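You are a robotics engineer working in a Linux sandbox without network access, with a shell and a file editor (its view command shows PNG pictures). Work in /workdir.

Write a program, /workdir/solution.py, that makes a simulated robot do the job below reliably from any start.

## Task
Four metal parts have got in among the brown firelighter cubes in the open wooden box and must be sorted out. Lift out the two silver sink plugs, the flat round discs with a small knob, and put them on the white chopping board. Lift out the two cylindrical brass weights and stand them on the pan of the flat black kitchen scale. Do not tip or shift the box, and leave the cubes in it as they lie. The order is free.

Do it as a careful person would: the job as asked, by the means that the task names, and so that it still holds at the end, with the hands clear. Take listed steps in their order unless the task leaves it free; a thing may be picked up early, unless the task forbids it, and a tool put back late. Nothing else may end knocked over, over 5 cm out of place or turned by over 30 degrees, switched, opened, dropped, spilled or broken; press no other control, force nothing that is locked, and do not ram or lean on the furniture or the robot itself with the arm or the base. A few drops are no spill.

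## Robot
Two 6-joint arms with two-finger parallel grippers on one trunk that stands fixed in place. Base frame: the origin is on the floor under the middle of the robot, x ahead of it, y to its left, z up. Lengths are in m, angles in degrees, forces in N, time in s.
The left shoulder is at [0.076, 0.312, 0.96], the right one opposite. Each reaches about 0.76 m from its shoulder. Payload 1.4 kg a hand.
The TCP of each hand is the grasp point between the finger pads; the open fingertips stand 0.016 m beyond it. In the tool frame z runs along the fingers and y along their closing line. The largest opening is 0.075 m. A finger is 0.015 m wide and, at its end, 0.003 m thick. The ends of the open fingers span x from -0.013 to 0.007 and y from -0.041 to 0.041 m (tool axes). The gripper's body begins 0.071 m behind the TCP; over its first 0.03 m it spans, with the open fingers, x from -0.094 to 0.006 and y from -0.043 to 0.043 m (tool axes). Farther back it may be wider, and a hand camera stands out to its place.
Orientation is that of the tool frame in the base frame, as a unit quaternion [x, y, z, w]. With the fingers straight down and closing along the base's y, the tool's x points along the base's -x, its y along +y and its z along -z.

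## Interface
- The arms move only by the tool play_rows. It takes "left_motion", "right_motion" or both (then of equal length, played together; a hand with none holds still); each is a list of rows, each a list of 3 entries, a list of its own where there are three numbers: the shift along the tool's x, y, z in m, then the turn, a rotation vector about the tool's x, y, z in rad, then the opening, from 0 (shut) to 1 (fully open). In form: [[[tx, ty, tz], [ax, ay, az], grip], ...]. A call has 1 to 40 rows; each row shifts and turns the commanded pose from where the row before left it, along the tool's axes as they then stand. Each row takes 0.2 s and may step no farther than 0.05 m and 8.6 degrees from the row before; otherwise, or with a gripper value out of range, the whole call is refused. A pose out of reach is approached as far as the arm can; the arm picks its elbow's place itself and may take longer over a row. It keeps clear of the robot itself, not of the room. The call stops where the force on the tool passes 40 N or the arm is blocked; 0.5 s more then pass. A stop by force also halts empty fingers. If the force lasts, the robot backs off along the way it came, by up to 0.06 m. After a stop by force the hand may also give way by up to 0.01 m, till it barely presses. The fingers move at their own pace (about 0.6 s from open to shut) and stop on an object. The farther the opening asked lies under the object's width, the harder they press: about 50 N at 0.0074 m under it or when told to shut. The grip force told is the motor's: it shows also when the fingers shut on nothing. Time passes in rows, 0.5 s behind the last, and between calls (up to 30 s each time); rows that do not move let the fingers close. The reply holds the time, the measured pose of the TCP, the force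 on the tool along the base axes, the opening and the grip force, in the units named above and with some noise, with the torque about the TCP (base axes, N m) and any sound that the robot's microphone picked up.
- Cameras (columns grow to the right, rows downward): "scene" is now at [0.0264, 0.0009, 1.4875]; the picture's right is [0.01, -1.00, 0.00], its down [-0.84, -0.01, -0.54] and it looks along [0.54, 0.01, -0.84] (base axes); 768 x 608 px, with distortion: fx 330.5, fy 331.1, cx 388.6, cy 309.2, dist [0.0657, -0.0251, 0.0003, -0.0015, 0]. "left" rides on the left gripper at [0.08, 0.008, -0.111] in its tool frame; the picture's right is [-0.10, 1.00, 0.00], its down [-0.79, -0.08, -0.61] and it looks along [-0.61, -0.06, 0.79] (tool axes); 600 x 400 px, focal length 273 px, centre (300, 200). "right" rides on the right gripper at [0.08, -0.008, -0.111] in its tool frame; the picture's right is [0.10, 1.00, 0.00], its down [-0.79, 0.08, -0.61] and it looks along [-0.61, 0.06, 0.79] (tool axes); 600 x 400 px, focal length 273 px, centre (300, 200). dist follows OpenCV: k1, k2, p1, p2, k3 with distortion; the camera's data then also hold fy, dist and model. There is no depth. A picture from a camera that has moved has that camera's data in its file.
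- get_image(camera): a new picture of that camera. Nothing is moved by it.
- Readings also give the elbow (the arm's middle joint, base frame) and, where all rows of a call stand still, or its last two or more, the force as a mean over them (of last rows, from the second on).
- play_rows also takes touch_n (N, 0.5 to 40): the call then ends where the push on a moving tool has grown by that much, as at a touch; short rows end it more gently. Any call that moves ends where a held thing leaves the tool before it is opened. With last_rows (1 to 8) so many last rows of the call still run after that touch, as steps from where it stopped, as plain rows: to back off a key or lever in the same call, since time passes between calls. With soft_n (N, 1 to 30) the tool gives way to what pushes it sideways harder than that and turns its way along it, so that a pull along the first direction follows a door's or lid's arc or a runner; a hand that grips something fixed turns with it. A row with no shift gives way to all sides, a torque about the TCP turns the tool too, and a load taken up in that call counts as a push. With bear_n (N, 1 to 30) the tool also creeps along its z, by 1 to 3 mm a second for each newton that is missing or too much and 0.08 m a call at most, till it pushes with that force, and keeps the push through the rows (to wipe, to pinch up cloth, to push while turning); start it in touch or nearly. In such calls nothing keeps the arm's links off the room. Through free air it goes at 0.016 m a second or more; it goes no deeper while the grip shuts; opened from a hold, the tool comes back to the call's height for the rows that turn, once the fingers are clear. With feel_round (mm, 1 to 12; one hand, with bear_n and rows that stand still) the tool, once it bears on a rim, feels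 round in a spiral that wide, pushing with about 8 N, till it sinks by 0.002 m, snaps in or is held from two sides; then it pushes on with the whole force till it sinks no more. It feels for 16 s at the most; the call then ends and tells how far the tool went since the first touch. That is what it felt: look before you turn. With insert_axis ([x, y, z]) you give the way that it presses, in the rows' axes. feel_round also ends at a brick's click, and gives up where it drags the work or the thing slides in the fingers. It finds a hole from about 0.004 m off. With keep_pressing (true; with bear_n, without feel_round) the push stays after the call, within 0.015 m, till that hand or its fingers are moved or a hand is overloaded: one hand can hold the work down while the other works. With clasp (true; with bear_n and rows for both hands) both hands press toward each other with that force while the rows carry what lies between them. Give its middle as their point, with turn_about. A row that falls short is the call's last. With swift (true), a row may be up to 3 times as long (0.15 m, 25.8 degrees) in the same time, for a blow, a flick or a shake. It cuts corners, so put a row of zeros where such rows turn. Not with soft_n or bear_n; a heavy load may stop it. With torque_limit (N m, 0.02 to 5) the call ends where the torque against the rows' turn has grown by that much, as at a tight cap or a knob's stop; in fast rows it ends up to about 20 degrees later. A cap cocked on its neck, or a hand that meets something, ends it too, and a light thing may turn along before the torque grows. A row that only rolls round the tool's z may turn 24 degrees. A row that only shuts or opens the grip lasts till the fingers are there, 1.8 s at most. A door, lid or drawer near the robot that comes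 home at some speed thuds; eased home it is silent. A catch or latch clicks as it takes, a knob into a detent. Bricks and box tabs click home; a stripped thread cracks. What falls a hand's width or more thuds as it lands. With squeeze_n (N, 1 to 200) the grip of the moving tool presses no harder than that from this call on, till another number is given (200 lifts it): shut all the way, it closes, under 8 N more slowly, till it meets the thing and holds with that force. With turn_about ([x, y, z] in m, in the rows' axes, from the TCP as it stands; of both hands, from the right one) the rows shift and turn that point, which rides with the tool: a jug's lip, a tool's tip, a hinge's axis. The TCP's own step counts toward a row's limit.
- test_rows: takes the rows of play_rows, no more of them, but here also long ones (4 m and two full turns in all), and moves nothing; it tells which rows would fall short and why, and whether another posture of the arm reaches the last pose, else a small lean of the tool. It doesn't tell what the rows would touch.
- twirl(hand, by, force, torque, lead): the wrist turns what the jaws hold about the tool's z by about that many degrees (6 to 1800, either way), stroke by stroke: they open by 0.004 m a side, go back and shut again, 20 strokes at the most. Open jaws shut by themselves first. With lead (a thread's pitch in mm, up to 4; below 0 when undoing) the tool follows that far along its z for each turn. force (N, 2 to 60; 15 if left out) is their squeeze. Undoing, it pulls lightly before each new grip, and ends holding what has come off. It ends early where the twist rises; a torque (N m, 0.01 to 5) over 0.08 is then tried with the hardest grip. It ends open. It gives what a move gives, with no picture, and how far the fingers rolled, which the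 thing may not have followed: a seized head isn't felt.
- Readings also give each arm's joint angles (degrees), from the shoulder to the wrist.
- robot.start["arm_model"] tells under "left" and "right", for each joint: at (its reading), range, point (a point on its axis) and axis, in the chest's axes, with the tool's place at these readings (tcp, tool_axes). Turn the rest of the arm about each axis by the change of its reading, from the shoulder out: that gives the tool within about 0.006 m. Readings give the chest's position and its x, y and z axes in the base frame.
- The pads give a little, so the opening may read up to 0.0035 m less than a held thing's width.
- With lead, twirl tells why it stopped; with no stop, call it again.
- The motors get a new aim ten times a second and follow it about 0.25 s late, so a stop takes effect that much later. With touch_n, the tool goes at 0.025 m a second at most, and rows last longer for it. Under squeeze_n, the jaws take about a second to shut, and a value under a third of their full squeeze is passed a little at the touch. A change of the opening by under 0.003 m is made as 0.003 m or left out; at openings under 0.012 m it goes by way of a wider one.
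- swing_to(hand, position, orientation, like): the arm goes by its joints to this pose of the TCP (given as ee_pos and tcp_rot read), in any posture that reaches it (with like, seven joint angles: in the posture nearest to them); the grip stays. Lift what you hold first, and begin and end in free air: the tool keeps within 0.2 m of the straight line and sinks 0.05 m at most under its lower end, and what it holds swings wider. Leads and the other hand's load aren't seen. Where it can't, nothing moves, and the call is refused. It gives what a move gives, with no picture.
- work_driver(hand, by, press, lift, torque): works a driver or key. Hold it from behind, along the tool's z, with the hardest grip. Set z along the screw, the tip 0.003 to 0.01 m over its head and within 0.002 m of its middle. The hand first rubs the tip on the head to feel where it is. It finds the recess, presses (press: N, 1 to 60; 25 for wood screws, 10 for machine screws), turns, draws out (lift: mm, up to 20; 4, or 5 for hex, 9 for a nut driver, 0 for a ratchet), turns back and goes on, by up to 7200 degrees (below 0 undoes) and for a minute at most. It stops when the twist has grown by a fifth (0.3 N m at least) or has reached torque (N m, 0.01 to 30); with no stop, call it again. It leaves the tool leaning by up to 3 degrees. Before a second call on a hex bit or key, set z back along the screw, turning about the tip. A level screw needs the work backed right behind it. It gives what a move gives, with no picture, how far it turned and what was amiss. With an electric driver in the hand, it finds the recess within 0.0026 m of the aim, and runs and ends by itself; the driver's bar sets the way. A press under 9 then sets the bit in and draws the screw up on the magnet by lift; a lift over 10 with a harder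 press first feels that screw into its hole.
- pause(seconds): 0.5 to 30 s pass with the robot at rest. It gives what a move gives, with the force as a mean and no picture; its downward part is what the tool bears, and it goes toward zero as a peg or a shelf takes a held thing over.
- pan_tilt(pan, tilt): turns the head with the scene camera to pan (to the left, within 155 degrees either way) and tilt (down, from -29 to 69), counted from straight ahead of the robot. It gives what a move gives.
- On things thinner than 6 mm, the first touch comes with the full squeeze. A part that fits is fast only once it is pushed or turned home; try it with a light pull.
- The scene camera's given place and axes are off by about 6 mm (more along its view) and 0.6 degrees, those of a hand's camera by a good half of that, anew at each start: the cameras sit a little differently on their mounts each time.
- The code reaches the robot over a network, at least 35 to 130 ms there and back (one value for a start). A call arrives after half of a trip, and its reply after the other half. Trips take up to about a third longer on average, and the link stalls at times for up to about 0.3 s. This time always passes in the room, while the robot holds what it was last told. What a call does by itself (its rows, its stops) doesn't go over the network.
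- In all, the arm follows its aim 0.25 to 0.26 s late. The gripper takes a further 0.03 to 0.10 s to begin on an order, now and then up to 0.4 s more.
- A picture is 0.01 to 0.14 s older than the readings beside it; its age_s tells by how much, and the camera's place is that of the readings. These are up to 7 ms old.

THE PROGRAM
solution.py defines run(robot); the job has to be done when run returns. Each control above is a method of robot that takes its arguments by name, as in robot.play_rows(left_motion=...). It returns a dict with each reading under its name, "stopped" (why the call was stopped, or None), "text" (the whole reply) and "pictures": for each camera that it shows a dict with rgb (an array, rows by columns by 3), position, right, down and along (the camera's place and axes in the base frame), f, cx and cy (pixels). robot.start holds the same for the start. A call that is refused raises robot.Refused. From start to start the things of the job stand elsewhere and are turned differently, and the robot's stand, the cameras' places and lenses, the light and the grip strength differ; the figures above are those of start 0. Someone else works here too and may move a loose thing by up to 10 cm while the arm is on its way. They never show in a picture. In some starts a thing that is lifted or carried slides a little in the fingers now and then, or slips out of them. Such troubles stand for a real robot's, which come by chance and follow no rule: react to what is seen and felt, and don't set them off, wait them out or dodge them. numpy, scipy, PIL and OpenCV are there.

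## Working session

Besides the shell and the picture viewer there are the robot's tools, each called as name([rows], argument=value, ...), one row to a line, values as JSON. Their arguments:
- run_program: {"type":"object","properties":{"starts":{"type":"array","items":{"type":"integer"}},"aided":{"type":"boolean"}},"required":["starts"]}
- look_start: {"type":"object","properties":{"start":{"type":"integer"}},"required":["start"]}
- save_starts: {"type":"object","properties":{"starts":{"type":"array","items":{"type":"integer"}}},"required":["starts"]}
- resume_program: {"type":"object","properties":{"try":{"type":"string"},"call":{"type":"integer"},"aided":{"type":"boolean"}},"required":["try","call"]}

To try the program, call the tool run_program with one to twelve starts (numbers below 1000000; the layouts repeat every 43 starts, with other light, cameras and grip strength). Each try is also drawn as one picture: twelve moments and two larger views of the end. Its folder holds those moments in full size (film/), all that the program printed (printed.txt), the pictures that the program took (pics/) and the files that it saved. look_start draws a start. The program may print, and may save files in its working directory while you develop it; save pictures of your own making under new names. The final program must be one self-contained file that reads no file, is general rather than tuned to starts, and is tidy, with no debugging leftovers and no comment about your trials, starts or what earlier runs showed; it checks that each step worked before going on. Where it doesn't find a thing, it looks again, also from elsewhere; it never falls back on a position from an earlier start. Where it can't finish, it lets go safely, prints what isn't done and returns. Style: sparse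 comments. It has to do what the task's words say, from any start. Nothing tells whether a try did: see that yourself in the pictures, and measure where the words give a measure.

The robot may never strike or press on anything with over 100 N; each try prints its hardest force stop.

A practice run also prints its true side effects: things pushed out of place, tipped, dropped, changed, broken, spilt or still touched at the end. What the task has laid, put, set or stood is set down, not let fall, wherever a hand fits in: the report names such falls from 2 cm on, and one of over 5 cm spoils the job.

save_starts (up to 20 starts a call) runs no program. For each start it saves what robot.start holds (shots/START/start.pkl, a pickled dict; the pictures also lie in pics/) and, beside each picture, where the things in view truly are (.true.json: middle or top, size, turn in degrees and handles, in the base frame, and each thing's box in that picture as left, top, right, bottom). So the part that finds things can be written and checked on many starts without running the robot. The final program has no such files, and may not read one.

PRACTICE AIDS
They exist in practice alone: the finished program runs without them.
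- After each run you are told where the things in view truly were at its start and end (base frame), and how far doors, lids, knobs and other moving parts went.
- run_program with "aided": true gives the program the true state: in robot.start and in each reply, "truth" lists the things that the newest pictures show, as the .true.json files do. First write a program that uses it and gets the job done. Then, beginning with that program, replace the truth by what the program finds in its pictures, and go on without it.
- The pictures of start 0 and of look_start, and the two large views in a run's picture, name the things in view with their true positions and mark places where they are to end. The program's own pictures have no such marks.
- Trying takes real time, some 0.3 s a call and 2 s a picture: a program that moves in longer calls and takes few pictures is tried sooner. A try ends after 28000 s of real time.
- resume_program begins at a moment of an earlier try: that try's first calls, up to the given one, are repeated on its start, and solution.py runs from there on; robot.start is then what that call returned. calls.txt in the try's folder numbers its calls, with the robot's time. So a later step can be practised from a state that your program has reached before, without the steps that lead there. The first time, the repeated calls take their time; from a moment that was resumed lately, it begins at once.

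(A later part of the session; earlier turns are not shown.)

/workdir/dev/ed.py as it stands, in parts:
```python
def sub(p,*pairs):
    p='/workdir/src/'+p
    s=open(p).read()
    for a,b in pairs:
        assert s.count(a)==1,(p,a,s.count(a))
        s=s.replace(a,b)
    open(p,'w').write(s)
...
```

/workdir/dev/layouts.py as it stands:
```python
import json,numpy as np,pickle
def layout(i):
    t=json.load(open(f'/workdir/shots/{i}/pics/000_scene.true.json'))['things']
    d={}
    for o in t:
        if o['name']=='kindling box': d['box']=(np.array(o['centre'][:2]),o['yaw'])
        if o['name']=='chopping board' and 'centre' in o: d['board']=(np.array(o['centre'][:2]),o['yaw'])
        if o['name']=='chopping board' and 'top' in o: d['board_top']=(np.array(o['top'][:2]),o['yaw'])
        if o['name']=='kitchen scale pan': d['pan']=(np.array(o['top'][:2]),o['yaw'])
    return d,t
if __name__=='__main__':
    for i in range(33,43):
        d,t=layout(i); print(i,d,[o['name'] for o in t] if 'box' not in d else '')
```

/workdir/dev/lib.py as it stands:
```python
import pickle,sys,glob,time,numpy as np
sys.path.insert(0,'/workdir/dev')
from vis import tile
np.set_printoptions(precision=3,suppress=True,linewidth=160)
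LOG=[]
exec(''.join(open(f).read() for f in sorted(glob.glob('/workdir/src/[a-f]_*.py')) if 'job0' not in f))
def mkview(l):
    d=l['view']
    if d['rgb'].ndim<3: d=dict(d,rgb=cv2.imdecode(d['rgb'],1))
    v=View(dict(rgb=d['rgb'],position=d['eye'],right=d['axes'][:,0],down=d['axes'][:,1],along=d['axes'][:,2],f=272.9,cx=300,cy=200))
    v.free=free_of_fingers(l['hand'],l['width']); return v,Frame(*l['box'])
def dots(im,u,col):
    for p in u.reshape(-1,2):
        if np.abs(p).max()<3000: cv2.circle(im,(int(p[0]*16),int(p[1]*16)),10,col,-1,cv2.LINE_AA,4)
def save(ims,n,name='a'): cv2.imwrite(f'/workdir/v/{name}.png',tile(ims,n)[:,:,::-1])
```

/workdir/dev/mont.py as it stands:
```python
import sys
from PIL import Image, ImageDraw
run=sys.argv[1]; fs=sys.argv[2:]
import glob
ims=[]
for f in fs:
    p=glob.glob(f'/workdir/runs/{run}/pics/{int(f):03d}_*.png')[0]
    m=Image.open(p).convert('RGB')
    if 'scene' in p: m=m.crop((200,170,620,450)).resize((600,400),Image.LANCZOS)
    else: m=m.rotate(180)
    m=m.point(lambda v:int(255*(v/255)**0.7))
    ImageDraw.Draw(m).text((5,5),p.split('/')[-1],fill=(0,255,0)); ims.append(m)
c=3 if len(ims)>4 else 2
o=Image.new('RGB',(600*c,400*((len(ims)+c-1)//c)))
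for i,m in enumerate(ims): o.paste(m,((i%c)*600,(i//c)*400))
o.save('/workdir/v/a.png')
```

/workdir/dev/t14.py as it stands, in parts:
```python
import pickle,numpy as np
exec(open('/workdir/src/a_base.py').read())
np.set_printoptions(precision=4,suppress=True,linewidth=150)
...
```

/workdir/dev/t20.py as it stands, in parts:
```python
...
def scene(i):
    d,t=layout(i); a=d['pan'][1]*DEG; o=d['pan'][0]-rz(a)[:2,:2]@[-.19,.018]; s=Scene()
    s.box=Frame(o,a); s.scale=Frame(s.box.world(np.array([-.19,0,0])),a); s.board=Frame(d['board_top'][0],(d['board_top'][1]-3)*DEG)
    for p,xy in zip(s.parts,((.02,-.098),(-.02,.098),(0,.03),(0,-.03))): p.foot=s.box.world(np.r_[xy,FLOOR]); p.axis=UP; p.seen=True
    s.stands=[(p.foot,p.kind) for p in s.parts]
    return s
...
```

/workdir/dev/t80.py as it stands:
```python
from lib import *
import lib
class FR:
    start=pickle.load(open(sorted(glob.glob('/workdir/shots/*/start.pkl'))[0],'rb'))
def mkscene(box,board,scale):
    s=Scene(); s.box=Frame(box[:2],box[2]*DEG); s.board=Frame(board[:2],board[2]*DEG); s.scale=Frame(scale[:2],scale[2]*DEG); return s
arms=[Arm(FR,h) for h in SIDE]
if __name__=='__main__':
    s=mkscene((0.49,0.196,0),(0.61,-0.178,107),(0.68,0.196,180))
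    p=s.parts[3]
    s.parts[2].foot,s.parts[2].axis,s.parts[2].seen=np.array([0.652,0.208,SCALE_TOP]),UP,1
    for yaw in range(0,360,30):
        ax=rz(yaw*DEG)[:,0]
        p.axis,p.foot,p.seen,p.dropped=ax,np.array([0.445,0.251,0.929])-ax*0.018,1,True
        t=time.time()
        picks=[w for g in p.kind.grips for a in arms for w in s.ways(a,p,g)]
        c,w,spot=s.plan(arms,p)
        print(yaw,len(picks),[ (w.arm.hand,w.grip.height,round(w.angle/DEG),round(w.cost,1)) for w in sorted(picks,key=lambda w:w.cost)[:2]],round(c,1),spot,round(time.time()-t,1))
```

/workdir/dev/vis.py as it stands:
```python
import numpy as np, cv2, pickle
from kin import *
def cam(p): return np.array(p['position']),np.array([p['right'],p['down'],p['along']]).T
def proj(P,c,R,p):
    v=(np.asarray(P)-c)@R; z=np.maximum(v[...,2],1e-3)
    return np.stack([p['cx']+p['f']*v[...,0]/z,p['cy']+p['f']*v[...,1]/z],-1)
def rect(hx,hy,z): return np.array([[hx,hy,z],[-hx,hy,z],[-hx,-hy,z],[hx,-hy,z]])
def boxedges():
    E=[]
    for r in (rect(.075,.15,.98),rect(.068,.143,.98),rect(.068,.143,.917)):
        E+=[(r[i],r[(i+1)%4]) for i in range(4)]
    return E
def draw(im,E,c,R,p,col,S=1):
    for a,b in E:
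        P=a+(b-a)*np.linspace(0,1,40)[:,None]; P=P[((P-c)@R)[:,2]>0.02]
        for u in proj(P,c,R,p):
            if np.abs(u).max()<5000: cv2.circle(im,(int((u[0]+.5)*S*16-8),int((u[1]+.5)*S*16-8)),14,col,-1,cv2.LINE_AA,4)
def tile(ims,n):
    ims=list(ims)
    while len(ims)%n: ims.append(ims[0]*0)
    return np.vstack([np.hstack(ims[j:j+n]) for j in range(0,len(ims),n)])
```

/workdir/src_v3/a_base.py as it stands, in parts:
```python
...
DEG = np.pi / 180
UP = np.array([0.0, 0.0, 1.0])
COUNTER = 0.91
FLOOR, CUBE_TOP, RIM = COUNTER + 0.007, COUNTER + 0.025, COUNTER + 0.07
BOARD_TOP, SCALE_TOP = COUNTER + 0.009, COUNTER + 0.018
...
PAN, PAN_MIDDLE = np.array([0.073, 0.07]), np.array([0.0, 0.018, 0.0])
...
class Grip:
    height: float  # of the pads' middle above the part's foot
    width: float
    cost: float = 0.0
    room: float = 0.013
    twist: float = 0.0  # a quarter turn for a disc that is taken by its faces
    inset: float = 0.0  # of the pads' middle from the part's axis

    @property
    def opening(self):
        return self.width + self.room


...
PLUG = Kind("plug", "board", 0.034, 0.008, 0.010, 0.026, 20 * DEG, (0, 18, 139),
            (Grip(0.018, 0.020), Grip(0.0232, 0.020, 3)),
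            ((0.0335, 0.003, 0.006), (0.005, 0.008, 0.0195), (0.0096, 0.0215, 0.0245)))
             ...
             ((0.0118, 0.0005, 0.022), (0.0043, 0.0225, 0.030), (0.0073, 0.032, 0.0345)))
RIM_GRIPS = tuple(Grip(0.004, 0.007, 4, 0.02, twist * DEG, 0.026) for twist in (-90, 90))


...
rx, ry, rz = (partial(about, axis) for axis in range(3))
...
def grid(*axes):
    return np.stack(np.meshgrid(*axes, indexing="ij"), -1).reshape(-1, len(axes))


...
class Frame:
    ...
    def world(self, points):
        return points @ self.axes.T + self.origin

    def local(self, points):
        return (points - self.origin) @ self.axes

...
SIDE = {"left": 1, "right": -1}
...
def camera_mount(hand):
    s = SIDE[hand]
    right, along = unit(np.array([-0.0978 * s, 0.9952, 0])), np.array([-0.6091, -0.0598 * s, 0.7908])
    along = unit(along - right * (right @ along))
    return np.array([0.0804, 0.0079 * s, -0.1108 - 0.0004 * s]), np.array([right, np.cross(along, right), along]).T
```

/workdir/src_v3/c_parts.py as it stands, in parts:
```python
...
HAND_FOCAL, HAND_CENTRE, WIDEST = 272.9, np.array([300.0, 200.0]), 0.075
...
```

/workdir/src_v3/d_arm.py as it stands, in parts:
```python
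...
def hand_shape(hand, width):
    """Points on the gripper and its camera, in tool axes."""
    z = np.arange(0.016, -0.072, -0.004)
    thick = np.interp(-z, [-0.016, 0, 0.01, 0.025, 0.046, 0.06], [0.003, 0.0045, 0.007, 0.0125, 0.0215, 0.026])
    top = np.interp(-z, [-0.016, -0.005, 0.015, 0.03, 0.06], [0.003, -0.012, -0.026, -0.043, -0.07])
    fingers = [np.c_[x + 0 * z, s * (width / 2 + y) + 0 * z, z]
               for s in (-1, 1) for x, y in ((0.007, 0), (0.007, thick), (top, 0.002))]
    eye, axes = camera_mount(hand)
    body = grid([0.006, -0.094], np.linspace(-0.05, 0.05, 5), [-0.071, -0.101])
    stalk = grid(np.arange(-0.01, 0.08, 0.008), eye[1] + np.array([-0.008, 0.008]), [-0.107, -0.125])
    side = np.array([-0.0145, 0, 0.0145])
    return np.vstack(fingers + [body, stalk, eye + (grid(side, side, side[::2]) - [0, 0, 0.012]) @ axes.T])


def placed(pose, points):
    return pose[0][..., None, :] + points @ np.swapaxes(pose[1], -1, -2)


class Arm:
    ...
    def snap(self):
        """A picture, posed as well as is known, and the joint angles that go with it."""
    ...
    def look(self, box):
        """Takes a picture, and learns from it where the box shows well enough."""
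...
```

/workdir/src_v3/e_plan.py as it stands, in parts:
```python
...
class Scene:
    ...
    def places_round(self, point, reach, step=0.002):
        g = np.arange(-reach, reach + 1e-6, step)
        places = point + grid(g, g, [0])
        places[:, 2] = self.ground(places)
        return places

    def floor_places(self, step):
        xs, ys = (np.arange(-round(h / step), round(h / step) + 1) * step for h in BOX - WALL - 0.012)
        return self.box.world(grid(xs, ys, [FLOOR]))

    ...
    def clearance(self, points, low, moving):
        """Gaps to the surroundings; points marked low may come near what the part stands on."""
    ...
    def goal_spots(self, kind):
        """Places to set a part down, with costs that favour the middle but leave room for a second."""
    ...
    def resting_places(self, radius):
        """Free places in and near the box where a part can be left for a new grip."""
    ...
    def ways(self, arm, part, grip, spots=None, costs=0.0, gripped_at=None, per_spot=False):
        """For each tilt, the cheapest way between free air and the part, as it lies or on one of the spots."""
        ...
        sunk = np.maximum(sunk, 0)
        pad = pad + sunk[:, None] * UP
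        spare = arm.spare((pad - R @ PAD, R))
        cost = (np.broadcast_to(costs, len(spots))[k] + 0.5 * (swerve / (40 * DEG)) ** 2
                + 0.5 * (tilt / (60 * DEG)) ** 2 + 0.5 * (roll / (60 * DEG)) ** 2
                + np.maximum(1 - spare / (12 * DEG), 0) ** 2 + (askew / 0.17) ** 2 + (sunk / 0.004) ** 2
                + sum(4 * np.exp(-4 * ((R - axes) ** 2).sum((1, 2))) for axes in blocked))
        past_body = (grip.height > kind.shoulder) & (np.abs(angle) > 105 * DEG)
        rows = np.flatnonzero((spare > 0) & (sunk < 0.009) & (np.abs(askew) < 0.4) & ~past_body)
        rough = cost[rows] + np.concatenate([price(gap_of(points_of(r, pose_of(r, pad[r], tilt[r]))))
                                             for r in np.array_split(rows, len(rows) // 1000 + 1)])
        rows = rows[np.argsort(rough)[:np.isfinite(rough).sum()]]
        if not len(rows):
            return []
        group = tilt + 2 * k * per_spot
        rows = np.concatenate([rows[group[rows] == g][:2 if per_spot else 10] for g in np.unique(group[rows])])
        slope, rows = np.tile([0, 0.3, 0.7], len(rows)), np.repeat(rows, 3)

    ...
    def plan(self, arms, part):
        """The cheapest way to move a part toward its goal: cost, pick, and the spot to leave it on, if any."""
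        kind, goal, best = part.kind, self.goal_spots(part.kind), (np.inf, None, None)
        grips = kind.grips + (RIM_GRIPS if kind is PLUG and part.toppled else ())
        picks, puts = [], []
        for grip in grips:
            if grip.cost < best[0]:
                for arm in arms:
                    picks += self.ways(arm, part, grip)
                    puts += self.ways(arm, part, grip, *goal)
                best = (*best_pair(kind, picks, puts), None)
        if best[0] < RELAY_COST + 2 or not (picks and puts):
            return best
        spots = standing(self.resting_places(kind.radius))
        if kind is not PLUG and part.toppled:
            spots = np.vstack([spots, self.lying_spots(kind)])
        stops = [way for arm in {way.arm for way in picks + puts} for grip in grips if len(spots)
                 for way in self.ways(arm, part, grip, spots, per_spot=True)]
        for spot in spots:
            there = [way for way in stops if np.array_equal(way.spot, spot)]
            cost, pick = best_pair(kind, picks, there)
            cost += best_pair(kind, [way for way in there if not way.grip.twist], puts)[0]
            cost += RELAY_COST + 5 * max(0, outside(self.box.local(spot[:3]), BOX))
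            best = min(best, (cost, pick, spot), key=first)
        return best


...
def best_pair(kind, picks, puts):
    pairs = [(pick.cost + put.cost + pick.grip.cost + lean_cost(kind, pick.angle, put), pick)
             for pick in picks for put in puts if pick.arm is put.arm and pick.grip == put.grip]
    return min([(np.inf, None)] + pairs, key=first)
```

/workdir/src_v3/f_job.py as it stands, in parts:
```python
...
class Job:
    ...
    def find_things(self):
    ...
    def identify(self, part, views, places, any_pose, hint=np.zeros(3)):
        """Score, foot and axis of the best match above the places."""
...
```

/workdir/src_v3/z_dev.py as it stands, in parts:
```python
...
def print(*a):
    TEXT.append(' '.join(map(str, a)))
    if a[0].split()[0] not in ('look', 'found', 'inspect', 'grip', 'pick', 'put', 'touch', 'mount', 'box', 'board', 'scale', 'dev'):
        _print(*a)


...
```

View /workdir/v/a.png

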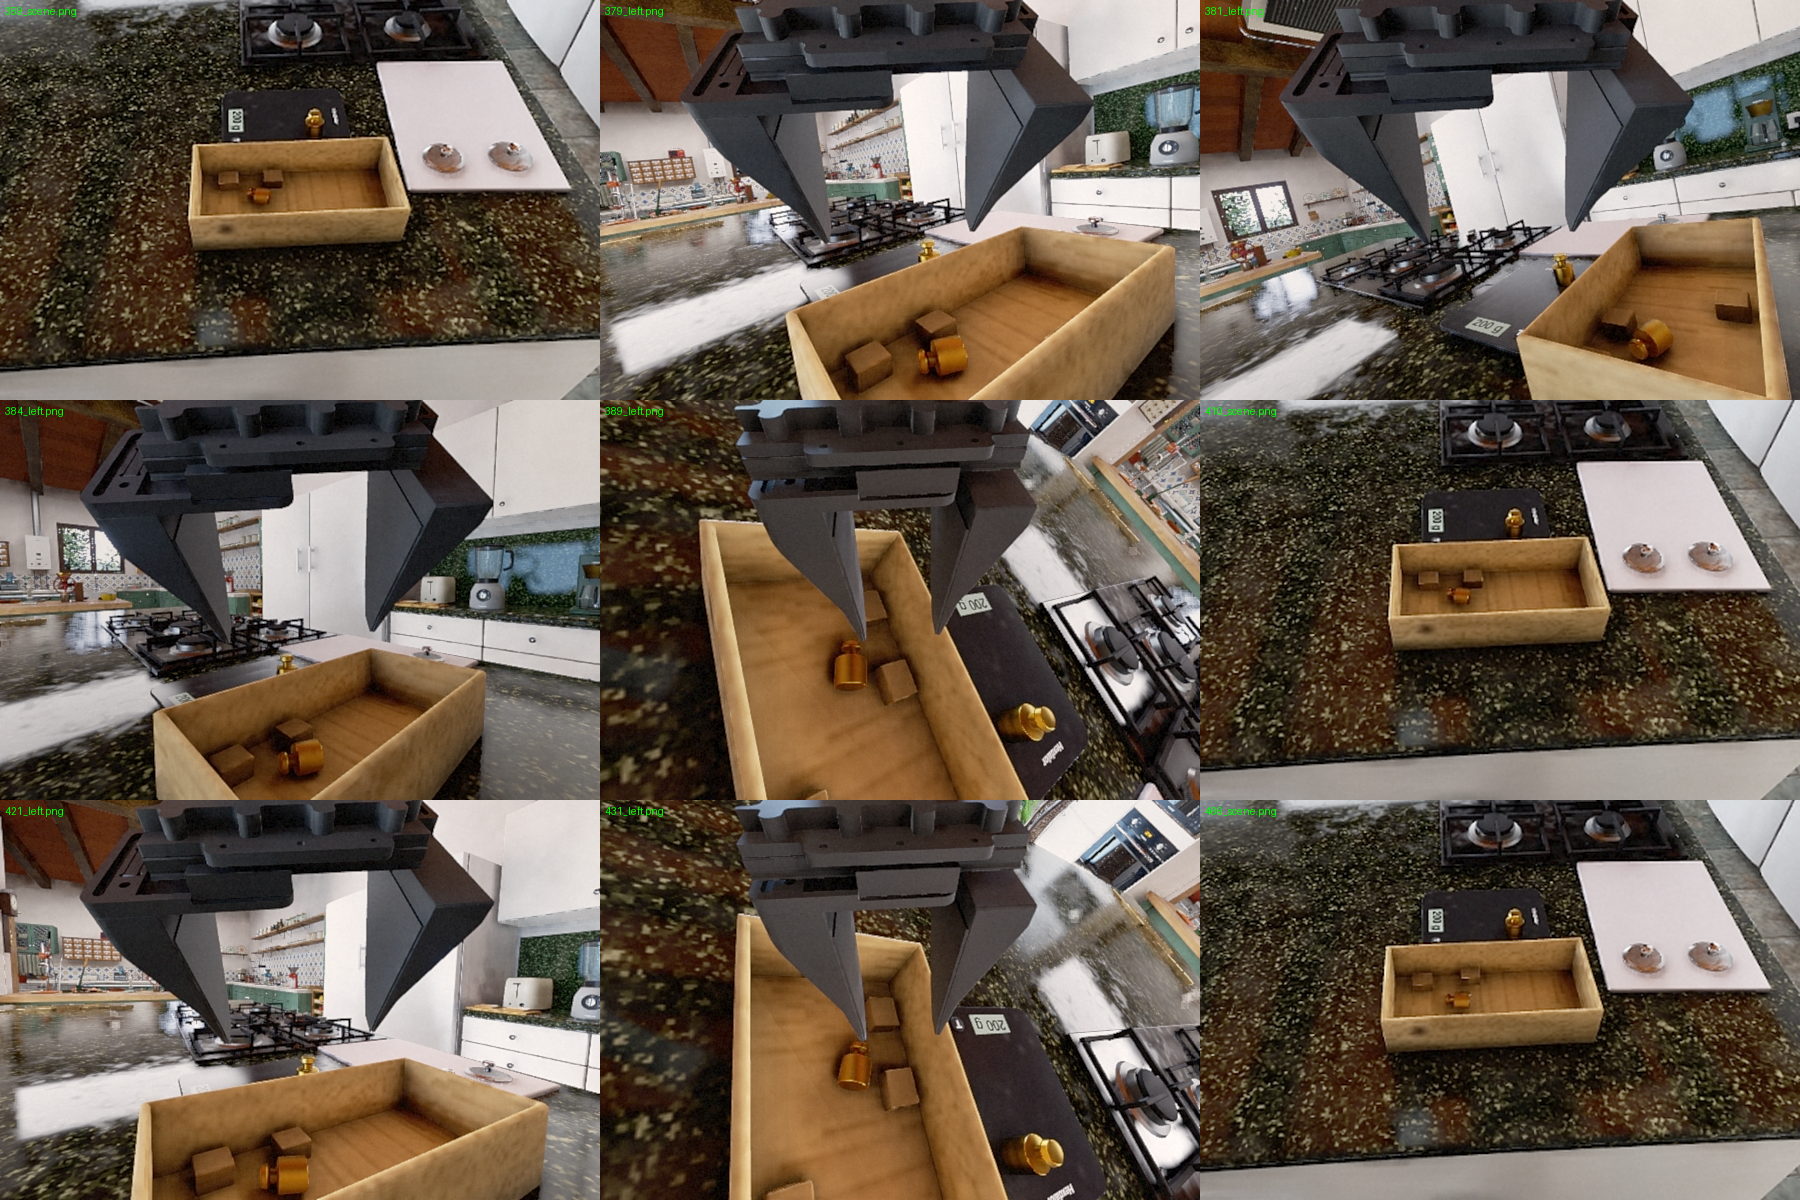

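```bash
cd /workdir/dev; cat > rp.py <<'E'
from lib import *
import lib, json, builtins
from PIL import Image
lib.slim=lambda v:None
lib.print=lambda *a:None
def load(p):
    d=json.load(open(p.replace('.png','.json'))); d['rgb']=np.array(Image.open(p).convert('RGB')); return d
class FR:
    start=pickle.load(open(sorted(glob.glob('/workdir/shots/*/start.pkl'))[0],'rb'))
    def get_image(s,camera): return dict(pictures={camera:load(s.p)})
    def pan_tilt(s,**k): pass
def replay(run,upto=9999,hands=SIDE):
    r=FR(); j=Job(r); fs=sorted(glob.glob(f'/workdir/runs/{run}/pics/*.png'))
    r.p=[f for f in fs if 'scene' in f][1]; j.find_things(); views={}
    for i,f in enumerate(fs):
        n,cam=f.split('/')[-1][:-4].split('_'); n=int(n)
        if n==0 or n>upto or cam not in hands: continue
        r.p=f; a=j.arms[cam=='right']; a.width=WIDEST
        nxt=int(fs[i+1].split('/')[-1][:3]) if i+1<len(fs) else n
        if nxt-n>12: a.width=0.04
        views[n]=a.look(j.scene.box); a.q=a.snap()[1] if 0 else a.q
    return j,views
E
cat > t81.py <<'E'
from rp import *
j,views=replay('047_start214',431,['left'])
s=j.scene; p=s.parts[3]; p.dropped=True
print(s.box.origin,s.box.yaw/DEG)
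for ns in ((379,381,384),(421,424,426)):
    v,foot,axis=j.identify(p,[views[n] for n in ns],s.floor_places(0.002),True)
    print(v,s.box.local(foot),axis)
    p.seen,p.foot,p.axis=v,foot,axis
    s.parts[2].foot,s.parts[2].axis,s.parts[2].seen=s.scale.world(PAN_MIDDLE+[0.03,0.03,SCALE_TOP]),UP,1
    c,w,spot=s.plan(j.arms,p)
    print(c,w.arm.hand,w.grip,w.angle/DEG,w.cost,spot,'\n',w.poses[0][1])
    hs=hand_shape(w.arm.hand,w.grip.opening)
    body=np.vstack([grid(np.arange(-0.094,0.007,0.004),[-0.043,0.043],[-0.071]),grid([-0.094,0.006],np.arange(-0.043,0.044,0.004),[-0.071])])
    for pose in w.poses:
        g=s.clearance(placed(pose,hs),hs[:,2]>-0.022,p); g2=s.clearance(placed(pose,body),np.zeros(len(body),bool),p)
        print((s.box.local(pose[0])*1000).round(),round(g.min()*1000,1),hs[g.argmin()],round(g2.min()*1000,1),body[g2.argmin()])
    print('seen axes',views[ns[0]+10].axes@camera_mount('left')[1].T)
    p.blocked+=(w.poses[0][1],)
E
python3 t81.py
```

```text
[ 0.543 -0.068  0.   ] 0.2469205434091619
0.20798373674552886 [0.006 0.035 0.929] [0.358 0.933 0.011]
36.215287677223614 right Grip(height=0.0145, width=0.024, cost=0.0, room=0.013, twist=0.0, inset=0.0) 127.35287440722134 0.8087673008351965 [ 0.594 -0.353  0.931  0.574 -0.819  0.   ] 
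 [[-0.28  -0.934  0.224]
 [-0.737  0.358  0.573]
 [-0.616 -0.005 -0.788]]
[  9.  45. 934.] 13.5 [ 0.007  0.031 -0.024] 20.5 [ 0.006  0.043 -0.071]
[  9.  45. 937.] 15.2 [ 0.109  0.004 -0.122] 21.6 [ 0.006  0.043 -0.071]
[  9.  45. 941.] 15.2 [ 0.109  0.004 -0.122] 23.5 [ 0.006  0.043 -0.071]
[  9.  45. 947.] 15.2 [ 0.109  0.004 -0.122] 27.3 [ 0.006  0.043 -0.071]
[  9.  45. 955.] 15.7 [ 0.109  0.004 -0.122] 33.4 [ 0.006  0.043 -0.071]
[  9.  45. 965.] 20.7 [ 0.109  0.004 -0.122] 41.9 [ 0.006  0.043 -0.071]
[  9.  45. 977.] 25.1 [ 0.109  0.004 -0.122] 50.8 [ 0.006  0.043 -0.071]
[  9.  45. 989.] 32.9 [ 0.109  0.004 -0.122] 61.1 [ 0.006  0.043 -0.071]
[   9.   45. 1001.] 36.8 [ 0.007 -0.021  0.016] 70.6 [ 0.006  0.043 -0.071]
[   9.   45. 1013.] 39.9 [ 0.007 -0.021  0.016] 80.1 [ 0.006  0.043 -0.071]
[   9.   45. 1024.] 46.1 [ 0.007 -0.021  0.016] 89.7 [ 0.006  0.043 -0.071]
seen axes [[-0.376 -0.829  0.413]
 [-0.92   0.281 -0.274]
 [ 0.111 -0.483 -0.869]]
0.21266673166710356 [0.004 0.036 0.93 ] [ 0.375  0.927 -0.008]
38.915675759732906 right Grip(height=0.0145, width=0.024, cost=0.0, room=0.013, twist=0.0, inset=0.0) 119.31426580288819 3.564539993416883 [ 0.594 -0.353  0.931  0.574 -0.819  0.   ] 
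 [[-0.26  -0.917  0.302]
 [-0.839  0.37   0.398]
 [-0.477 -0.15  -0.866]]
[  8.  47. 937.] 11.0 [ 0.006  0.05  -0.071] 16.4 [ 0.006  0.043 -0.071]
[  7.  47. 940.] 13.2 [ 0.006  0.05  -0.071] 18.0 [ 0.006  0.043 -0.071]
[  7.  48. 944.] 15.4 [ 0.007  0.044 -0.06 ] 20.6 [ 0.006  0.043 -0.071]
[  6.  48. 950.] 18.0 [ 0.007  0.043 -0.056] 25.2 [ 0.006  0.043 -0.071]
[  5.  48. 958.] 20.8 [ 0.007  0.042 -0.052] 31.0 [ 0.006  0.043 -0.071]
[  3.  49. 968.] 25.1 [ 0.007  0.039 -0.044] 39.1 [ 0.006  0.043 -0.071]
[  3.  49. 980.] 32.6 [ 0.007  0.037 -0.04 ] 49.8 [ 0.006  0.043 -0.071]
[  3.  49. 992.] 39.6 [ 0.007  0.034 -0.032] 59.6 [ 0.006  0.043 -0.071]
[   3.   48. 1004.] 42.6 [ 0.007 -0.021  0.016] 70.4 [ 0.006  0.043 -0.071]
[   3.   48. 1016.] 47.0 [ 0.007 -0.021  0.016] 80.2 [ 0.006  0.043 -0.071]
[   3.   48. 1028.] 53.9 [ 0.007 -0.021  0.016] 91.1 [ 0.006  0.043 -0.071]
seen axes [[-0.215 -0.879  0.426]
 [-0.969  0.137 -0.207]
 [ 0.123 -0.457 -0.881]]
```

```bash
cd /workdir/dev; sed -i 's/s.plan(j.arms,p)/s.plan(j.arms[:1],p)/' t81.py; python3 t81.py
```

```text
[ 0.543 -0.068  0.   ] 0.2469205434091619
0.20798373674552886 [0.006 0.035 0.929] [0.358 0.933 0.011]Traceback (most recent call last):
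  File "/workdir/dev/t81.py", line 11, in <module>
    print(c,w.arm.hand,w.grip,w.angle/DEG,w.cost,spot,'\n',w.poses[0][1])
            ^^^^^
AttributeError: 'NoneType' object has no attribute 'arm'
```

```bash
cd /workdir/dev; cat > t81.py <<'E'
from rp import *
j,views=replay('047_start214',431,['left'])
s=j.scene; p=s.parts[3]; p.dropped=True
v,foot,axis=j.identify(p,[views[n] for n in (421,424,426)],s.floor_places(0.002),True)
p.seen,p.foot,p.axis=v,foot,axis
body=np.vstack([grid(np.arange(-0.094,0.007,0.004),[-0.043,0.043],[-0.071]),grid([-0.094,0.006],np.arange(-0.043,0.044,0.004),[-0.071])])
for g in p.kind.grips:
  for w in sorted(s.ways(j.arms[0],p,g),key=lambda w:w.cost)[:6]:
    hs=hand_shape(w.arm.hand,w.grip.opening)
    g1=min(s.clearance(placed(pose,hs),hs[:,2]>-0.022,p).min() for pose in w.poses); g2=min(s.clearance(placed(pose,body),np.zeros(len(body),bool),p).min() for pose in w.poses)
    print(g.height,round(w.angle/DEG),round(w.cost,1),w.poses[-1][1][:,2],w.poses[-1][1][:,0],round(g1*1000,1),round(g2*1000,1))
E
python3 t81.py
```

```text
0.0145 -81 3.5 [ 0.414 -0.376 -0.829] [ 0.447  0.877 -0.175] 11.6 9.9
0.0145 -73 3.6 [ 0.316 -0.512 -0.799] [ 0.49   0.809 -0.325] 12.8 15.1
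0.0145 -69 3.7 [ 0.253 -0.576 -0.777] [ 0.504  0.764 -0.403] 12.2 17.9
0.0145 -63 3.9 [ 0.185 -0.657 -0.731] [ 0.519  0.697 -0.495] 10.7 20.1
0.0145 -61 3.9 [ 0.195 -0.693 -0.695] [ 0.386  0.705 -0.595] 10.4 21.8
0.0145 -67 3.9 [ 0.253 -0.576 -0.777] [ 0.513  0.761 -0.397] 11.2 16.0
0.0195 -81 3.5 [ 0.414 -0.376 -0.829] [ 0.447  0.877 -0.175] 13.2 10.5
0.0195 -73 3.5 [ 0.309 -0.5   -0.809] [ 0.487  0.814 -0.317] 12.8 16.1
0.0195 -69 3.7 [ 0.253 -0.576 -0.777] [ 0.504  0.764 -0.403] 12.2 19.0
0.0195 -63 3.9 [ 0.185 -0.657 -0.731] [ 0.519  0.697 -0.495] 10.7 21.3
0.0195 -61 3.9 [ 0.195 -0.693 -0.695] [ 0.386  0.705 -0.595] 10.4 23.3
0.0195 -85 4.0 [ 0.45  -0.307 -0.839] [ 0.417  0.902 -0.106] 12.6 9.6
0.037 -78 2.2 [ 0.357 -0.43  -0.829] [ 0.465  0.852 -0.242] 13.5 15.0
0.037 -85 2.2 [ 0.438 -0.299 -0.848] [ 0.416  0.904 -0.104] 14.0 9.2
0.037 -73 2.3 [ 0.309 -0.5   -0.809] [ 0.487  0.814 -0.317] 12.8 17.7
0.037 -69 2.4 [ 0.253 -0.576 -0.777] [ 0.504  0.764 -0.403] 12.2 15.6
0.037 -67 2.7 [ 0.253 -0.576 -0.777] [ 0.513  0.761 -0.397] 10.5 13.4
0.037 -61 3.1 [ 0.195 -0.693 -0.695] [ 0.386  0.705 -0.595] 10.4 13.2
```

```bash
cd /workdir/dev; sed -i 's/for w in sorted(s.ways(j.arms\[0\],p,g),key=lambda w:w.cost)\[:6\]:/for w in [w for w in s.ways(j.arms[0],p,g) if w.angle>0]:/' t81.py; python3 t81.py
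```

```text
0.0145 89 4.3 [ 0.435 -0.215 -0.875] [-0.238 -0.964  0.118] 8.7 1.7
0.0145 85 4.0 [ 0.413 -0.282 -0.866] [-0.411 -0.906  0.099] 7.5 1.4
0.0145 85 4.4 [ 0.438 -0.299 -0.848] [-0.548 -0.836  0.012] 9.3 5.0
0.0195 92 4.5 [ 0.475 -0.157 -0.866] [-0.36  -0.933 -0.028] 7.3 9.5
0.0195 92 4.4 [ 0.46  -0.152 -0.875] [-0.215 -0.975  0.057] 8.9 5.9
```

```bash
cd /workdir; python3 dev/mont.py 047_start215 320 362 365 368 370 373
```

```text
(no output)
```

View /workdir/v/a.png

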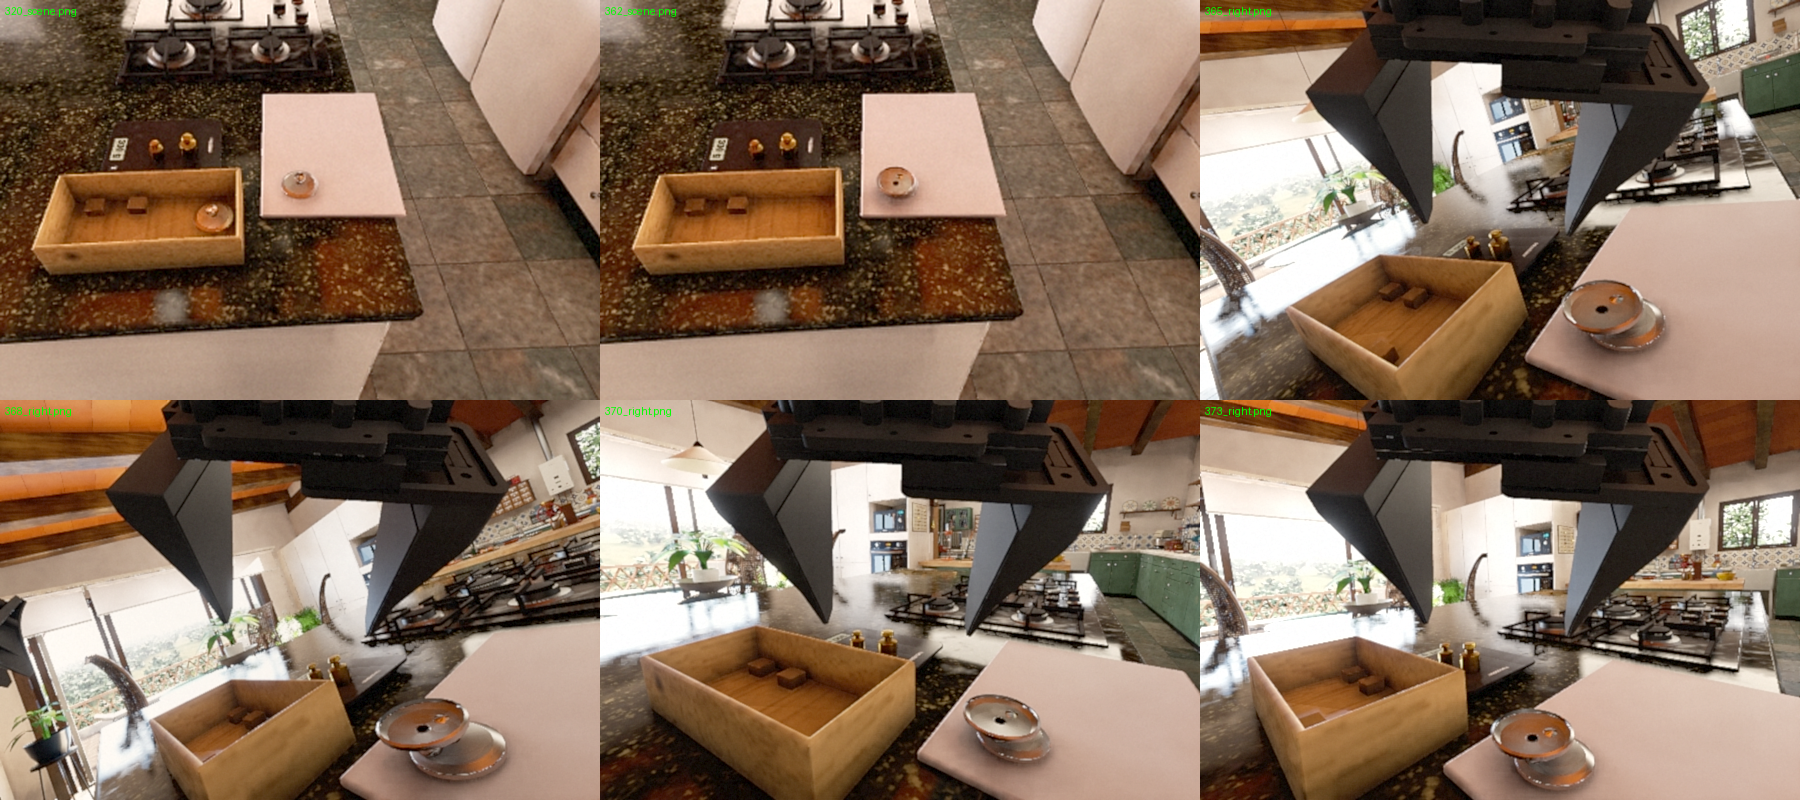

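```bash
cd /workdir/dev; cat > t82.py <<'E'
from rp import *
j,views=replay('047_start215',392,['right'])
lib.print=builtins.print
s=j.scene; p=s.parts[0]; p.dropped=True
c=s.board.world(np.array([0,0,0.])); print(c, s.box.origin)
best=None
for ns in ((365,368,370),(373,375,377),(381,383,385),(388,390,392)):
    vs=[views[n] for n in ns]; print([v.fitted for v in vs])
    v=vs[0]
    if best is None:
        ray=v.axes@np.r_[(np.array([600-405,400-312])-v.centre)/v.f,1]; best=v.eye+ray*(0.945-v.eye[2])/ray[2]; print(best)
    t=time.time(); r=j.identify(p,vs,s.places_round(best,0.04),True); print(r,time.time()-t)
p.seen,p.foot,p.axis=r
print(j.identify(s.parts[1],vs,s.places_round(best,0.04),False))
c,w,spot=s.plan(j.arms,p); print(c,w and (w.grip,w.angle/DEG,w.cost),spot)
E
python3 t82.py; cat t20.py
```

```text
[ 0.686 -0.145  0.   ] [0.501 0.169 0.   ]
[True, True, True]
[ 0.562 -0.078  0.945]
found plug 3 0.08 [  75.6 -258.3  919. ]
found fallen 0.27 [  65.2 -243.1  949.7] [ 0.08  0.09 -0.99]
(np.float64(0.26654228945442393), array([ 0.566, -0.074,  0.95 ]), array([ 0.085,  0.085, -0.993])) 2.706575632095337
[True, True, True]
found plug 3 0.1 [  76.1 -254.3  919. ]
found fallen 0.25 [  64.5 -243.2  950.5] [ 0.1   0.08 -0.99]
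(np.float64(0.25273422562990816), array([ 0.565, -0.074,  0.951]), array([ 0.101,  0.08 , -0.992])) 2.6927032470703125
[True, True, True]
found plug 3 0.11 [  77.6 -258.3  919. ]
found fallen 0.23 [  65.  -243.3  950. ] [ 0.09  0.01 -1.  ]
(np.float64(0.2278607883141219), array([ 0.566, -0.074,  0.95 ]), array([ 0.092,  0.013, -0.996])) 2.737767457962036
[True, True, True]
found plug 3 0.09 [  80.1 -252.3  919. ]
found fallen 0.23 [  67.3 -242.4  948.6] [ 0.07  0.12 -0.99]
(np.float64(0.23203980503441526), array([ 0.568, -0.073,  0.949]), array([ 0.075,  0.125, -0.989])) 2.769643545150757
found plug 3 0.02 [  19.  -210.9  919. ]
(np.float64(0.023260220409514042), array([ 0.52 , -0.042,  0.919]), array([0., 0., 1.]))
16.470711878872876 (Grip(height=0.004, width=0.007, cost=4, room=0.02, twist=-1.5707963267948966, inset=0.026), np.float64(90.0), np.float64(7.490019793273783)) None
from lib import *
from layouts import layout
class Fake:
    start={h+k:v for h in SIDE for k,v in (('_tcp_rot',[0,1,0,0]),('_ee_pos',[.3,.3*SIDE[h],1.03]),('_width',.075))}
def scene(i):
    d,t=layout(i); a=d['pan'][1]*DEG; o=d['pan'][0]-rz(a)[:2,:2]@[-.19,.018]; s=Scene()
    s.box=Frame(o,a); s.scale=Frame(s.box.world(np.array([-.19,0,0])),a); s.board=Frame(d['board_top'][0],(d['board_top'][1]-3)*DEG)
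    for p,xy in zip(s.parts,((.02,-.098),(-.02,.098),(0,.03),(0,-.03))): p.foot=s.box.world(np.r_[xy,FLOOR]); p.axis=UP; p.seen=True
    s.stands=[(p.foot,p.kind) for p in s.parts]
    return s
arms=[Arm(Fake,h) for h in SIDE]
if __name__=='__main__':
  for i in map(int,sys.argv[1:]):
    s=scene(i); t0=time.time(); line=f'{i:2d}'
    for p,n in zip(s.parts,('p1','p2','H','L')):
        line+=f' |{n}'
        for a in arms:
            g=p.kind.grips[0]
            picks=s.ways(a,p,g,p.foot[None],np.zeros(1)); puts=s.ways(a,p,g,*s.goal_spots(p.kind))
            c,pi,pu=best_pair(p.kind,picks,puts)
            if np.isfinite(c): line+=f' {a.hand[0]}{c:.1f}({pi.tilt/DEG:.0f}/{pu.tilt/DEG:.0f} {pi.gap*1000:.0f}/{pu.gap*1000:.0f})'
            else: line+=f' {a.hand[0]}-{"P" if picks else ""}{"U" if puts else ""}'
    print(line,round(time.time()-t0,1),flush=True)
```

```bash
cd /workdir; cat dev/ed.py; cd dev; cat > e1.py <<'E'
from ed import *
sub('d_arm.py','''    body = grid([0.006, -0.094], np.linspace(-0.05, 0.05, 5), [-0.071, -0.101])
    stalk''','''    xs, ys = np.linspace(-0.094, 0.006, 16), np.linspace(-0.044, 0.044, 14)
    body = np.vstack([grid(xs, ys[[0, -1]], [-0.071]), grid(xs[[0, -1]], ys[1:-1], [-0.071]),
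                      grid(xs[[0, -1]], [-0.047, 0.047], np.arange(-0.101, -0.072, 0.006)),
                      grid(xs[[0, -1]], ys[2::3], [-0.101])])
    stalk''')
sub('a_base.py','''RIM_GRIPS = tuple(Grip(0.004, 0.007, 4, 0.02, twist * DEG, 0.026) for twist in (-90, 90))
''','''

def face_grips(kind):
    """Grips along the axis of a toppled part: a plug's rim, or a weight from end to end."""
    if kind is PLUG:
        return tuple(Grip(0.004, 0.007, 4, 0.02, twist * DEG, 0.026) for twist in (-90, 90))
    return tuple(Grip(kind.height / 2, kind.height, 2, 0.013, twist * DEG, 0.003) for twist in (-90, 90))
''')
sub('a_base.py','a quarter turn for a disc that is taken by its faces','a quarter turn for a part that is taken by its faces')
sub('e_plan.py','''(RIM_GRIPS if kind is PLUG and part.toppled else ())''','''(face_grips(kind) if part.toppled else ())''')
sub('e_plan.py','''        rows = np.flatnonzero((spare > 0) & (sunk < 0.009) & (np.abs(askew) < 0.4) & ~past_body)
''','''        on_finger = (axis[:, 2] > 0.5) & (grip.twist != 0) & (kind is not PLUG)
        rows = np.flatnonzero((spare > 0) & (sunk < 0.009) & (np.abs(askew) < 0.4) & ~past_body & ~on_finger)
''')
sub('e_plan.py','''        stops = [way for arm in {way.arm for way in picks + puts} for grip in grips if len(spots)
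''','''        stops = [way for arm, grip in dict.fromkeys((way.arm, way.grip) for way in picks + puts) if len(spots)
''')
E
python3 e1.py; python3 t80.py
```

```text
def sub(p,*pairs):
    p='/workdir/src/'+p
    s=open(p).read()
    for a,b in pairs:
        assert s.count(a)==1,(p,a,s.count(a))
        s=s.replace(a,b)
    open(p,'w').write(s)
def between(p,a,b,new):
    p='/workdir/src/'+p
    s=open(p).read(); i=s.index(a); j=s.index(b,i) if b else len(s)
    open(p,'w').write(s[:i]+new+s[j:])
0 36 [('left', 0.037, 102, np.float64(0.5)), ('left', 0.037, 100, np.float64(0.5))] 19.9 None 10.5
30 27 [('left', 0.037, 94, np.float64(0.9)), ('left', 0.037, 96, np.float64(0.9))] 19.5 None 10.0
60 2 [('left', 0.037, 91, np.float64(13.6)), ('left', 0.037, 94, np.float64(14.1))] 31.6 None 9.2
90 0 [] inf None 2.2
120 0 [] inf None 1.9
150 25 [('left', 0.0145, -88, np.float64(4.3)), ('left', 0.0145, -86, np.float64(4.6))] 36.2 [ 0.53   0.001  0.922 -0.574 -0.819  0.   ] 9.1
180 27 [('left', 0.0145, -82, np.float64(0.0)), ('left', 0.0145, -84, np.float64(0.1))] 30.1 [ 0.53   0.001  0.922 -0.574 -0.819  0.   ] 8.9
210 14 [('left', 0.0145, -88, np.float64(4.3)), ('left', 0.0145, -86, np.float64(4.8))] 37.2 [ 0.53   0.001  0.922 -0.574 -0.819  0.   ] 9.1
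240 0 [] inf None 2.2
270 0 [] inf None 2.1
300 3 [('left', 0.037, 91, np.float64(13.5)), ('left', 0.037, 94, np.float64(13.6))] 31.7 None 8.9
330 32 [('left', 0.037, 96, np.float64(0.7)), ('left', 0.037, 98, np.float64(0.7))] 19.6 None 8.9Traceback (most recent call last):
  File "/workdir/dev/e1.py", line 2, in <module>
    sub('d_arm.py','''    body = grid([0.006, -0.094], np.linspace(-0.05, 0.05, 5), [-0.071, -0.101])
    ~~~^^^^^^^^^^^^^^^^^^^^^^^^^^^^^^^^^^^^^^^^^^^^^^^^^^^^^^^^^^^^^^^^^^^^^^^^^^^^^^^^^^^^^^^^^^^^^^
        stalk''','''    xs, ys = np.linspace(-0.094, 0.006, 16), np.linspace(-0.044, 0.044, 14)
        ^^^^^^^^^^^^^^^^^^^^^^^^^^^^^^^^^^^^^^^^^^^^^^^^^^^^^^^^^^^^^^^^^^^^^^^^^^^^^^^^^^^^^^^
    ...<2 lines>...
                          grid(xs[[0, -1]], ys[2::3], [-0.101])])
                          ^^^^^^^^^^^^^^^^^^^^^^^^^^^^^^^^^^^^^^^
        stalk''')
        ^^^^^^^^^
  File "/workdir/dev/ed.py", line 4, in sub
    for a,b in pairs:
        ^^^
ValueError: too many values to unpack (expected 2)
```

```bash
cd /workdir/dev; cat >> ed.py <<'E'
def sub1(p,a,b): sub(p,(a,b))
E
sed -i 's/^sub(/sub1(/' e1.py; python3 e1.py; python3 t80.py
```

```text
0 36 [('left', 0.037, 102, np.float64(0.5)), ('left', 0.037, 100, np.float64(0.5))] 19.9 None 12.2
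30 28 [('left', 0.037, 94, np.float64(0.9)), ('left', 0.037, 96, np.float64(0.9))] 19.5 None 12.5
60 2 [('left', 0.037, 91, np.float64(13.6)), ('left', 0.037, 94, np.float64(14.1))] 31.6 None 13.1
90 0 [] 48.2 [ 0.45   0.001  0.922  0.574 -0.819  0.   ] 13.4
120 0 [] 54.6 [ 0.45   0.001  0.922  0.574 -0.819  0.   ] 13.3
150 25 [('left', 0.0145, -88, np.float64(4.3)), ('left', 0.0145, -86, np.float64(4.6))] 36.2 [ 0.53   0.001  0.922 -0.574 -0.819  0.   ] 12.1
180 27 [('left', 0.0145, -82, np.float64(0.0)), ('left', 0.0145, -84, np.float64(0.1))] 30.1 [ 0.53   0.001  0.922 -0.574 -0.819  0.   ] 12.4
210 14 [('left', 0.0145, -88, np.float64(4.3)), ('left', 0.0145, -86, np.float64(4.8))] 37.2 [ 0.53   0.001  0.922 -0.574 -0.819  0.   ] 12.3
240 0 [] 33.2 [ 0.47   0.001  0.922 -0.574 -0.819  0.   ] 13.0
270 0 [] 27.0 [ 0.47   0.001  0.922 -0.574 -0.819  0.   ] 13.2
300 3 [('left', 0.037, 91, np.float64(13.5)), ('left', 0.037, 94, np.float64(13.6))] 31.7 None 12.7
330 32 [('left', 0.037, 96, np.float64(0.7)), ('left', 0.037, 98, np.float64(0.7))] 19.6 None 12.0
```

```bash
cd /workdir/dev; cat > t83.py <<'E'
from t80 import *
import lib
s=mkscene((0.49,0.196,0),(0.61,-0.178,107),(0.68,0.196,180))
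p=s.parts[3]; kind=p.kind
s.parts[2].foot,s.parts[2].axis,s.parts[2].seen=np.array([0.652,0.208,SCALE_TOP]),UP,1
print(s.resting_places(PLUG.radius+0.001).round(3)[:,:2].tolist())
if len(sys.argv)>1: lib.SWERVES=np.arange(-96,97,8)*DEG
puts=[w for g in kind.grips for a in arms for w in s.ways(a,p,g,*s.goal_spots(kind))]
print([(w.arm.hand[0],w.grip.height,round(w.angle/DEG),round(float(w.cost),1)) for w in puts if w.angle>50*DEG])
for place in ([0.45,0.001,COUNTER],[0.55,0.0,COUNTER],[0.51,0.098,FLOOR],[0.47,0.294,FLOOR]):
  line=str(place)
  for yaw in range(0,360,30):
    ax=rz(yaw*DEG)[:,0]
    p.axis,p.foot,p.seen,p.dropped=ax,np.array(place)-ax*0.018+0.012*UP,1,True
    picks=[w for g in kind.grips for a in arms for w in s.ways(a,p,g)]
    c,w=best_pair(kind,picks,puts)
    line+=f' | {yaw}: {c:.0f}'+(f' {w.arm.hand[0]} {w.angle/DEG:.0f} {w.cost:.1f}' if w else '')
  print(line)
E
python3 t83.py & python3 t83.py wide > /tmp/w.txt; wait; cat /tmp/w.txt
```

```text
[[0.46, -0.014], [0.49, -0.014], [0.52, -0.014], [0.61, -0.104], [0.61, 0.016], [0.64, -0.104], [0.64, 0.016], [0.67, 0.166], [0.67, 0.196], [0.7, 0.166], [0.7, 0.196]]
[('l', 0.0145, 54, 11.8), ('l', 0.0145, 60, 10.7), ('l', 0.0145, 50, 3.6), ('l', 0.0195, 62, 11.7), ('l', 0.0195, 56, 10.9), ('l', 0.0195, 52, 3.5), ('l', 0.0195, 50, 0.4), ('l', 0.037, 68, 10.7), ('l', 0.037, 60, 1.9), ('l', 0.037, 58, 2.0), ('l', 0.037, 62, 2.8), ('l', 0.037, 66, 2.9), ('l', 0.037, 64, 1.9), ('l', 0.037, 56, 0.4), ('l', 0.037, 54, 0.4), ('l', 0.037, 52, 0.4), ('l', 0.037, 50, 0.3)]
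[0.45, 0.001, 0.91] | 0: 42 l 103 6.2 | 30: inf | 60: inf | 90: inf | 120: inf | 150: inf | 180: inf | 210: 14 l 68 8.3 | 240: 9 l 62 5.3 | 270: 16 l 79 5.7 | 300: 33 l 101 4.7 | 330: inf
[0.55, 0.0, 0.91] | 0: inf | 30: inf | 60: inf | 90: inf | 120: inf | 150: inf | 180: inf | 210: 7 l 58 4.6 | 240: 8 l 60 4.7 | 270: 16 l 74 8.2 | 300: 35 l 100 7.5 | 330: inf
[0.51, 0.098, 0.917] | 0: inf | 30: 39 l 101 5.7 | 60: 15 l 84 3.0 | 90: 19 l 90 1.8 | 120: inf | 150: inf | 180: inf | 210: inf | 240: inf | 270: inf | 300: inf | 330: inf
[0.47, 0.294, 0.917] | 0: 21 l 92 2.3 | 30: 27 l 96 5.0 | 60: inf | 90: inf | 120: inf | 150: inf | 180: inf | 210: inf | 240: 29 l 90 2.8 | 270: 19 l 91 1.0 | 300: 16 l 84 3.5 | 330: 20 l 92 1.0
[[0.46, -0.014], [0.49, -0.014], [0.52, -0.014], [0.61, -0.104], [0.61, 0.016], [0.64, -0.104], [0.64, 0.016], [0.67, 0.166], [0.67, 0.196], [0.7, 0.166], [0.7, 0.196]]
[('l', 0.0145, 54, 11.8), ('l', 0.0145, 60, 10.7), ('l', 0.0145, 50, 3.6), ('l', 0.0195, 62, 11.7), ('l', 0.0195, 56, 10.9), ('l', 0.0195, 52, 3.5), ('l', 0.0195, 50, 0.4), ('l', 0.037, 68, 10.7), ('l', 0.037, 60, 1.9), ('l', 0.037, 58, 2.0), ('l', 0.037, 62, 2.8), ('l', 0.037, 66, 2.9), ('l', 0.037, 64, 1.9), ('l', 0.037, 56, 0.4), ('l', 0.037, 54, 0.4), ('l', 0.037, 52, 0.4), ('l', 0.037, 50, 0.3)]
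[0.45, 0.001, 0.91] | 0: 42 l 103 6.2 | 30: inf | 60: inf | 90: inf | 120: inf | 150: inf | 180: inf | 210: 14 l 68 8.3 | 240: 7 l 59 5.1 | 270: 13 l 74 5.3 | 300: 32 l 99 6.8 | 330: inf
[0.55, 0.0, 0.91] | 0: inf | 30: inf | 60: inf | 90: inf | 120: inf | 150: inf | 180: inf | 210: 7 l 58 4.6 | 240: 8 l 60 4.7 | 270: 16 l 74 8.2 | 300: 35 l 100 7.5 | 330: inf
[0.51, 0.098, 0.917] | 0: inf | 30: 39 l 101 5.7 | 60: 15 l 84 3.0 | 90: 19 l 90 1.8 | 120: inf | 150: inf | 180: inf | 210: inf | 240: inf | 270: inf | 300: inf | 330: inf
[0.47, 0.294, 0.917] | 0: 21 l 92 2.3 | 30: 27 l 96 5.0 | 60: inf | 90: inf | 120: inf | 150: inf | 180: inf | 210: inf | 240: 29 l 90 2.8 | 270: 19 l 91 1.0 | 300: 13 l 76 4.4 | 330: 20 l 92 1.0
```

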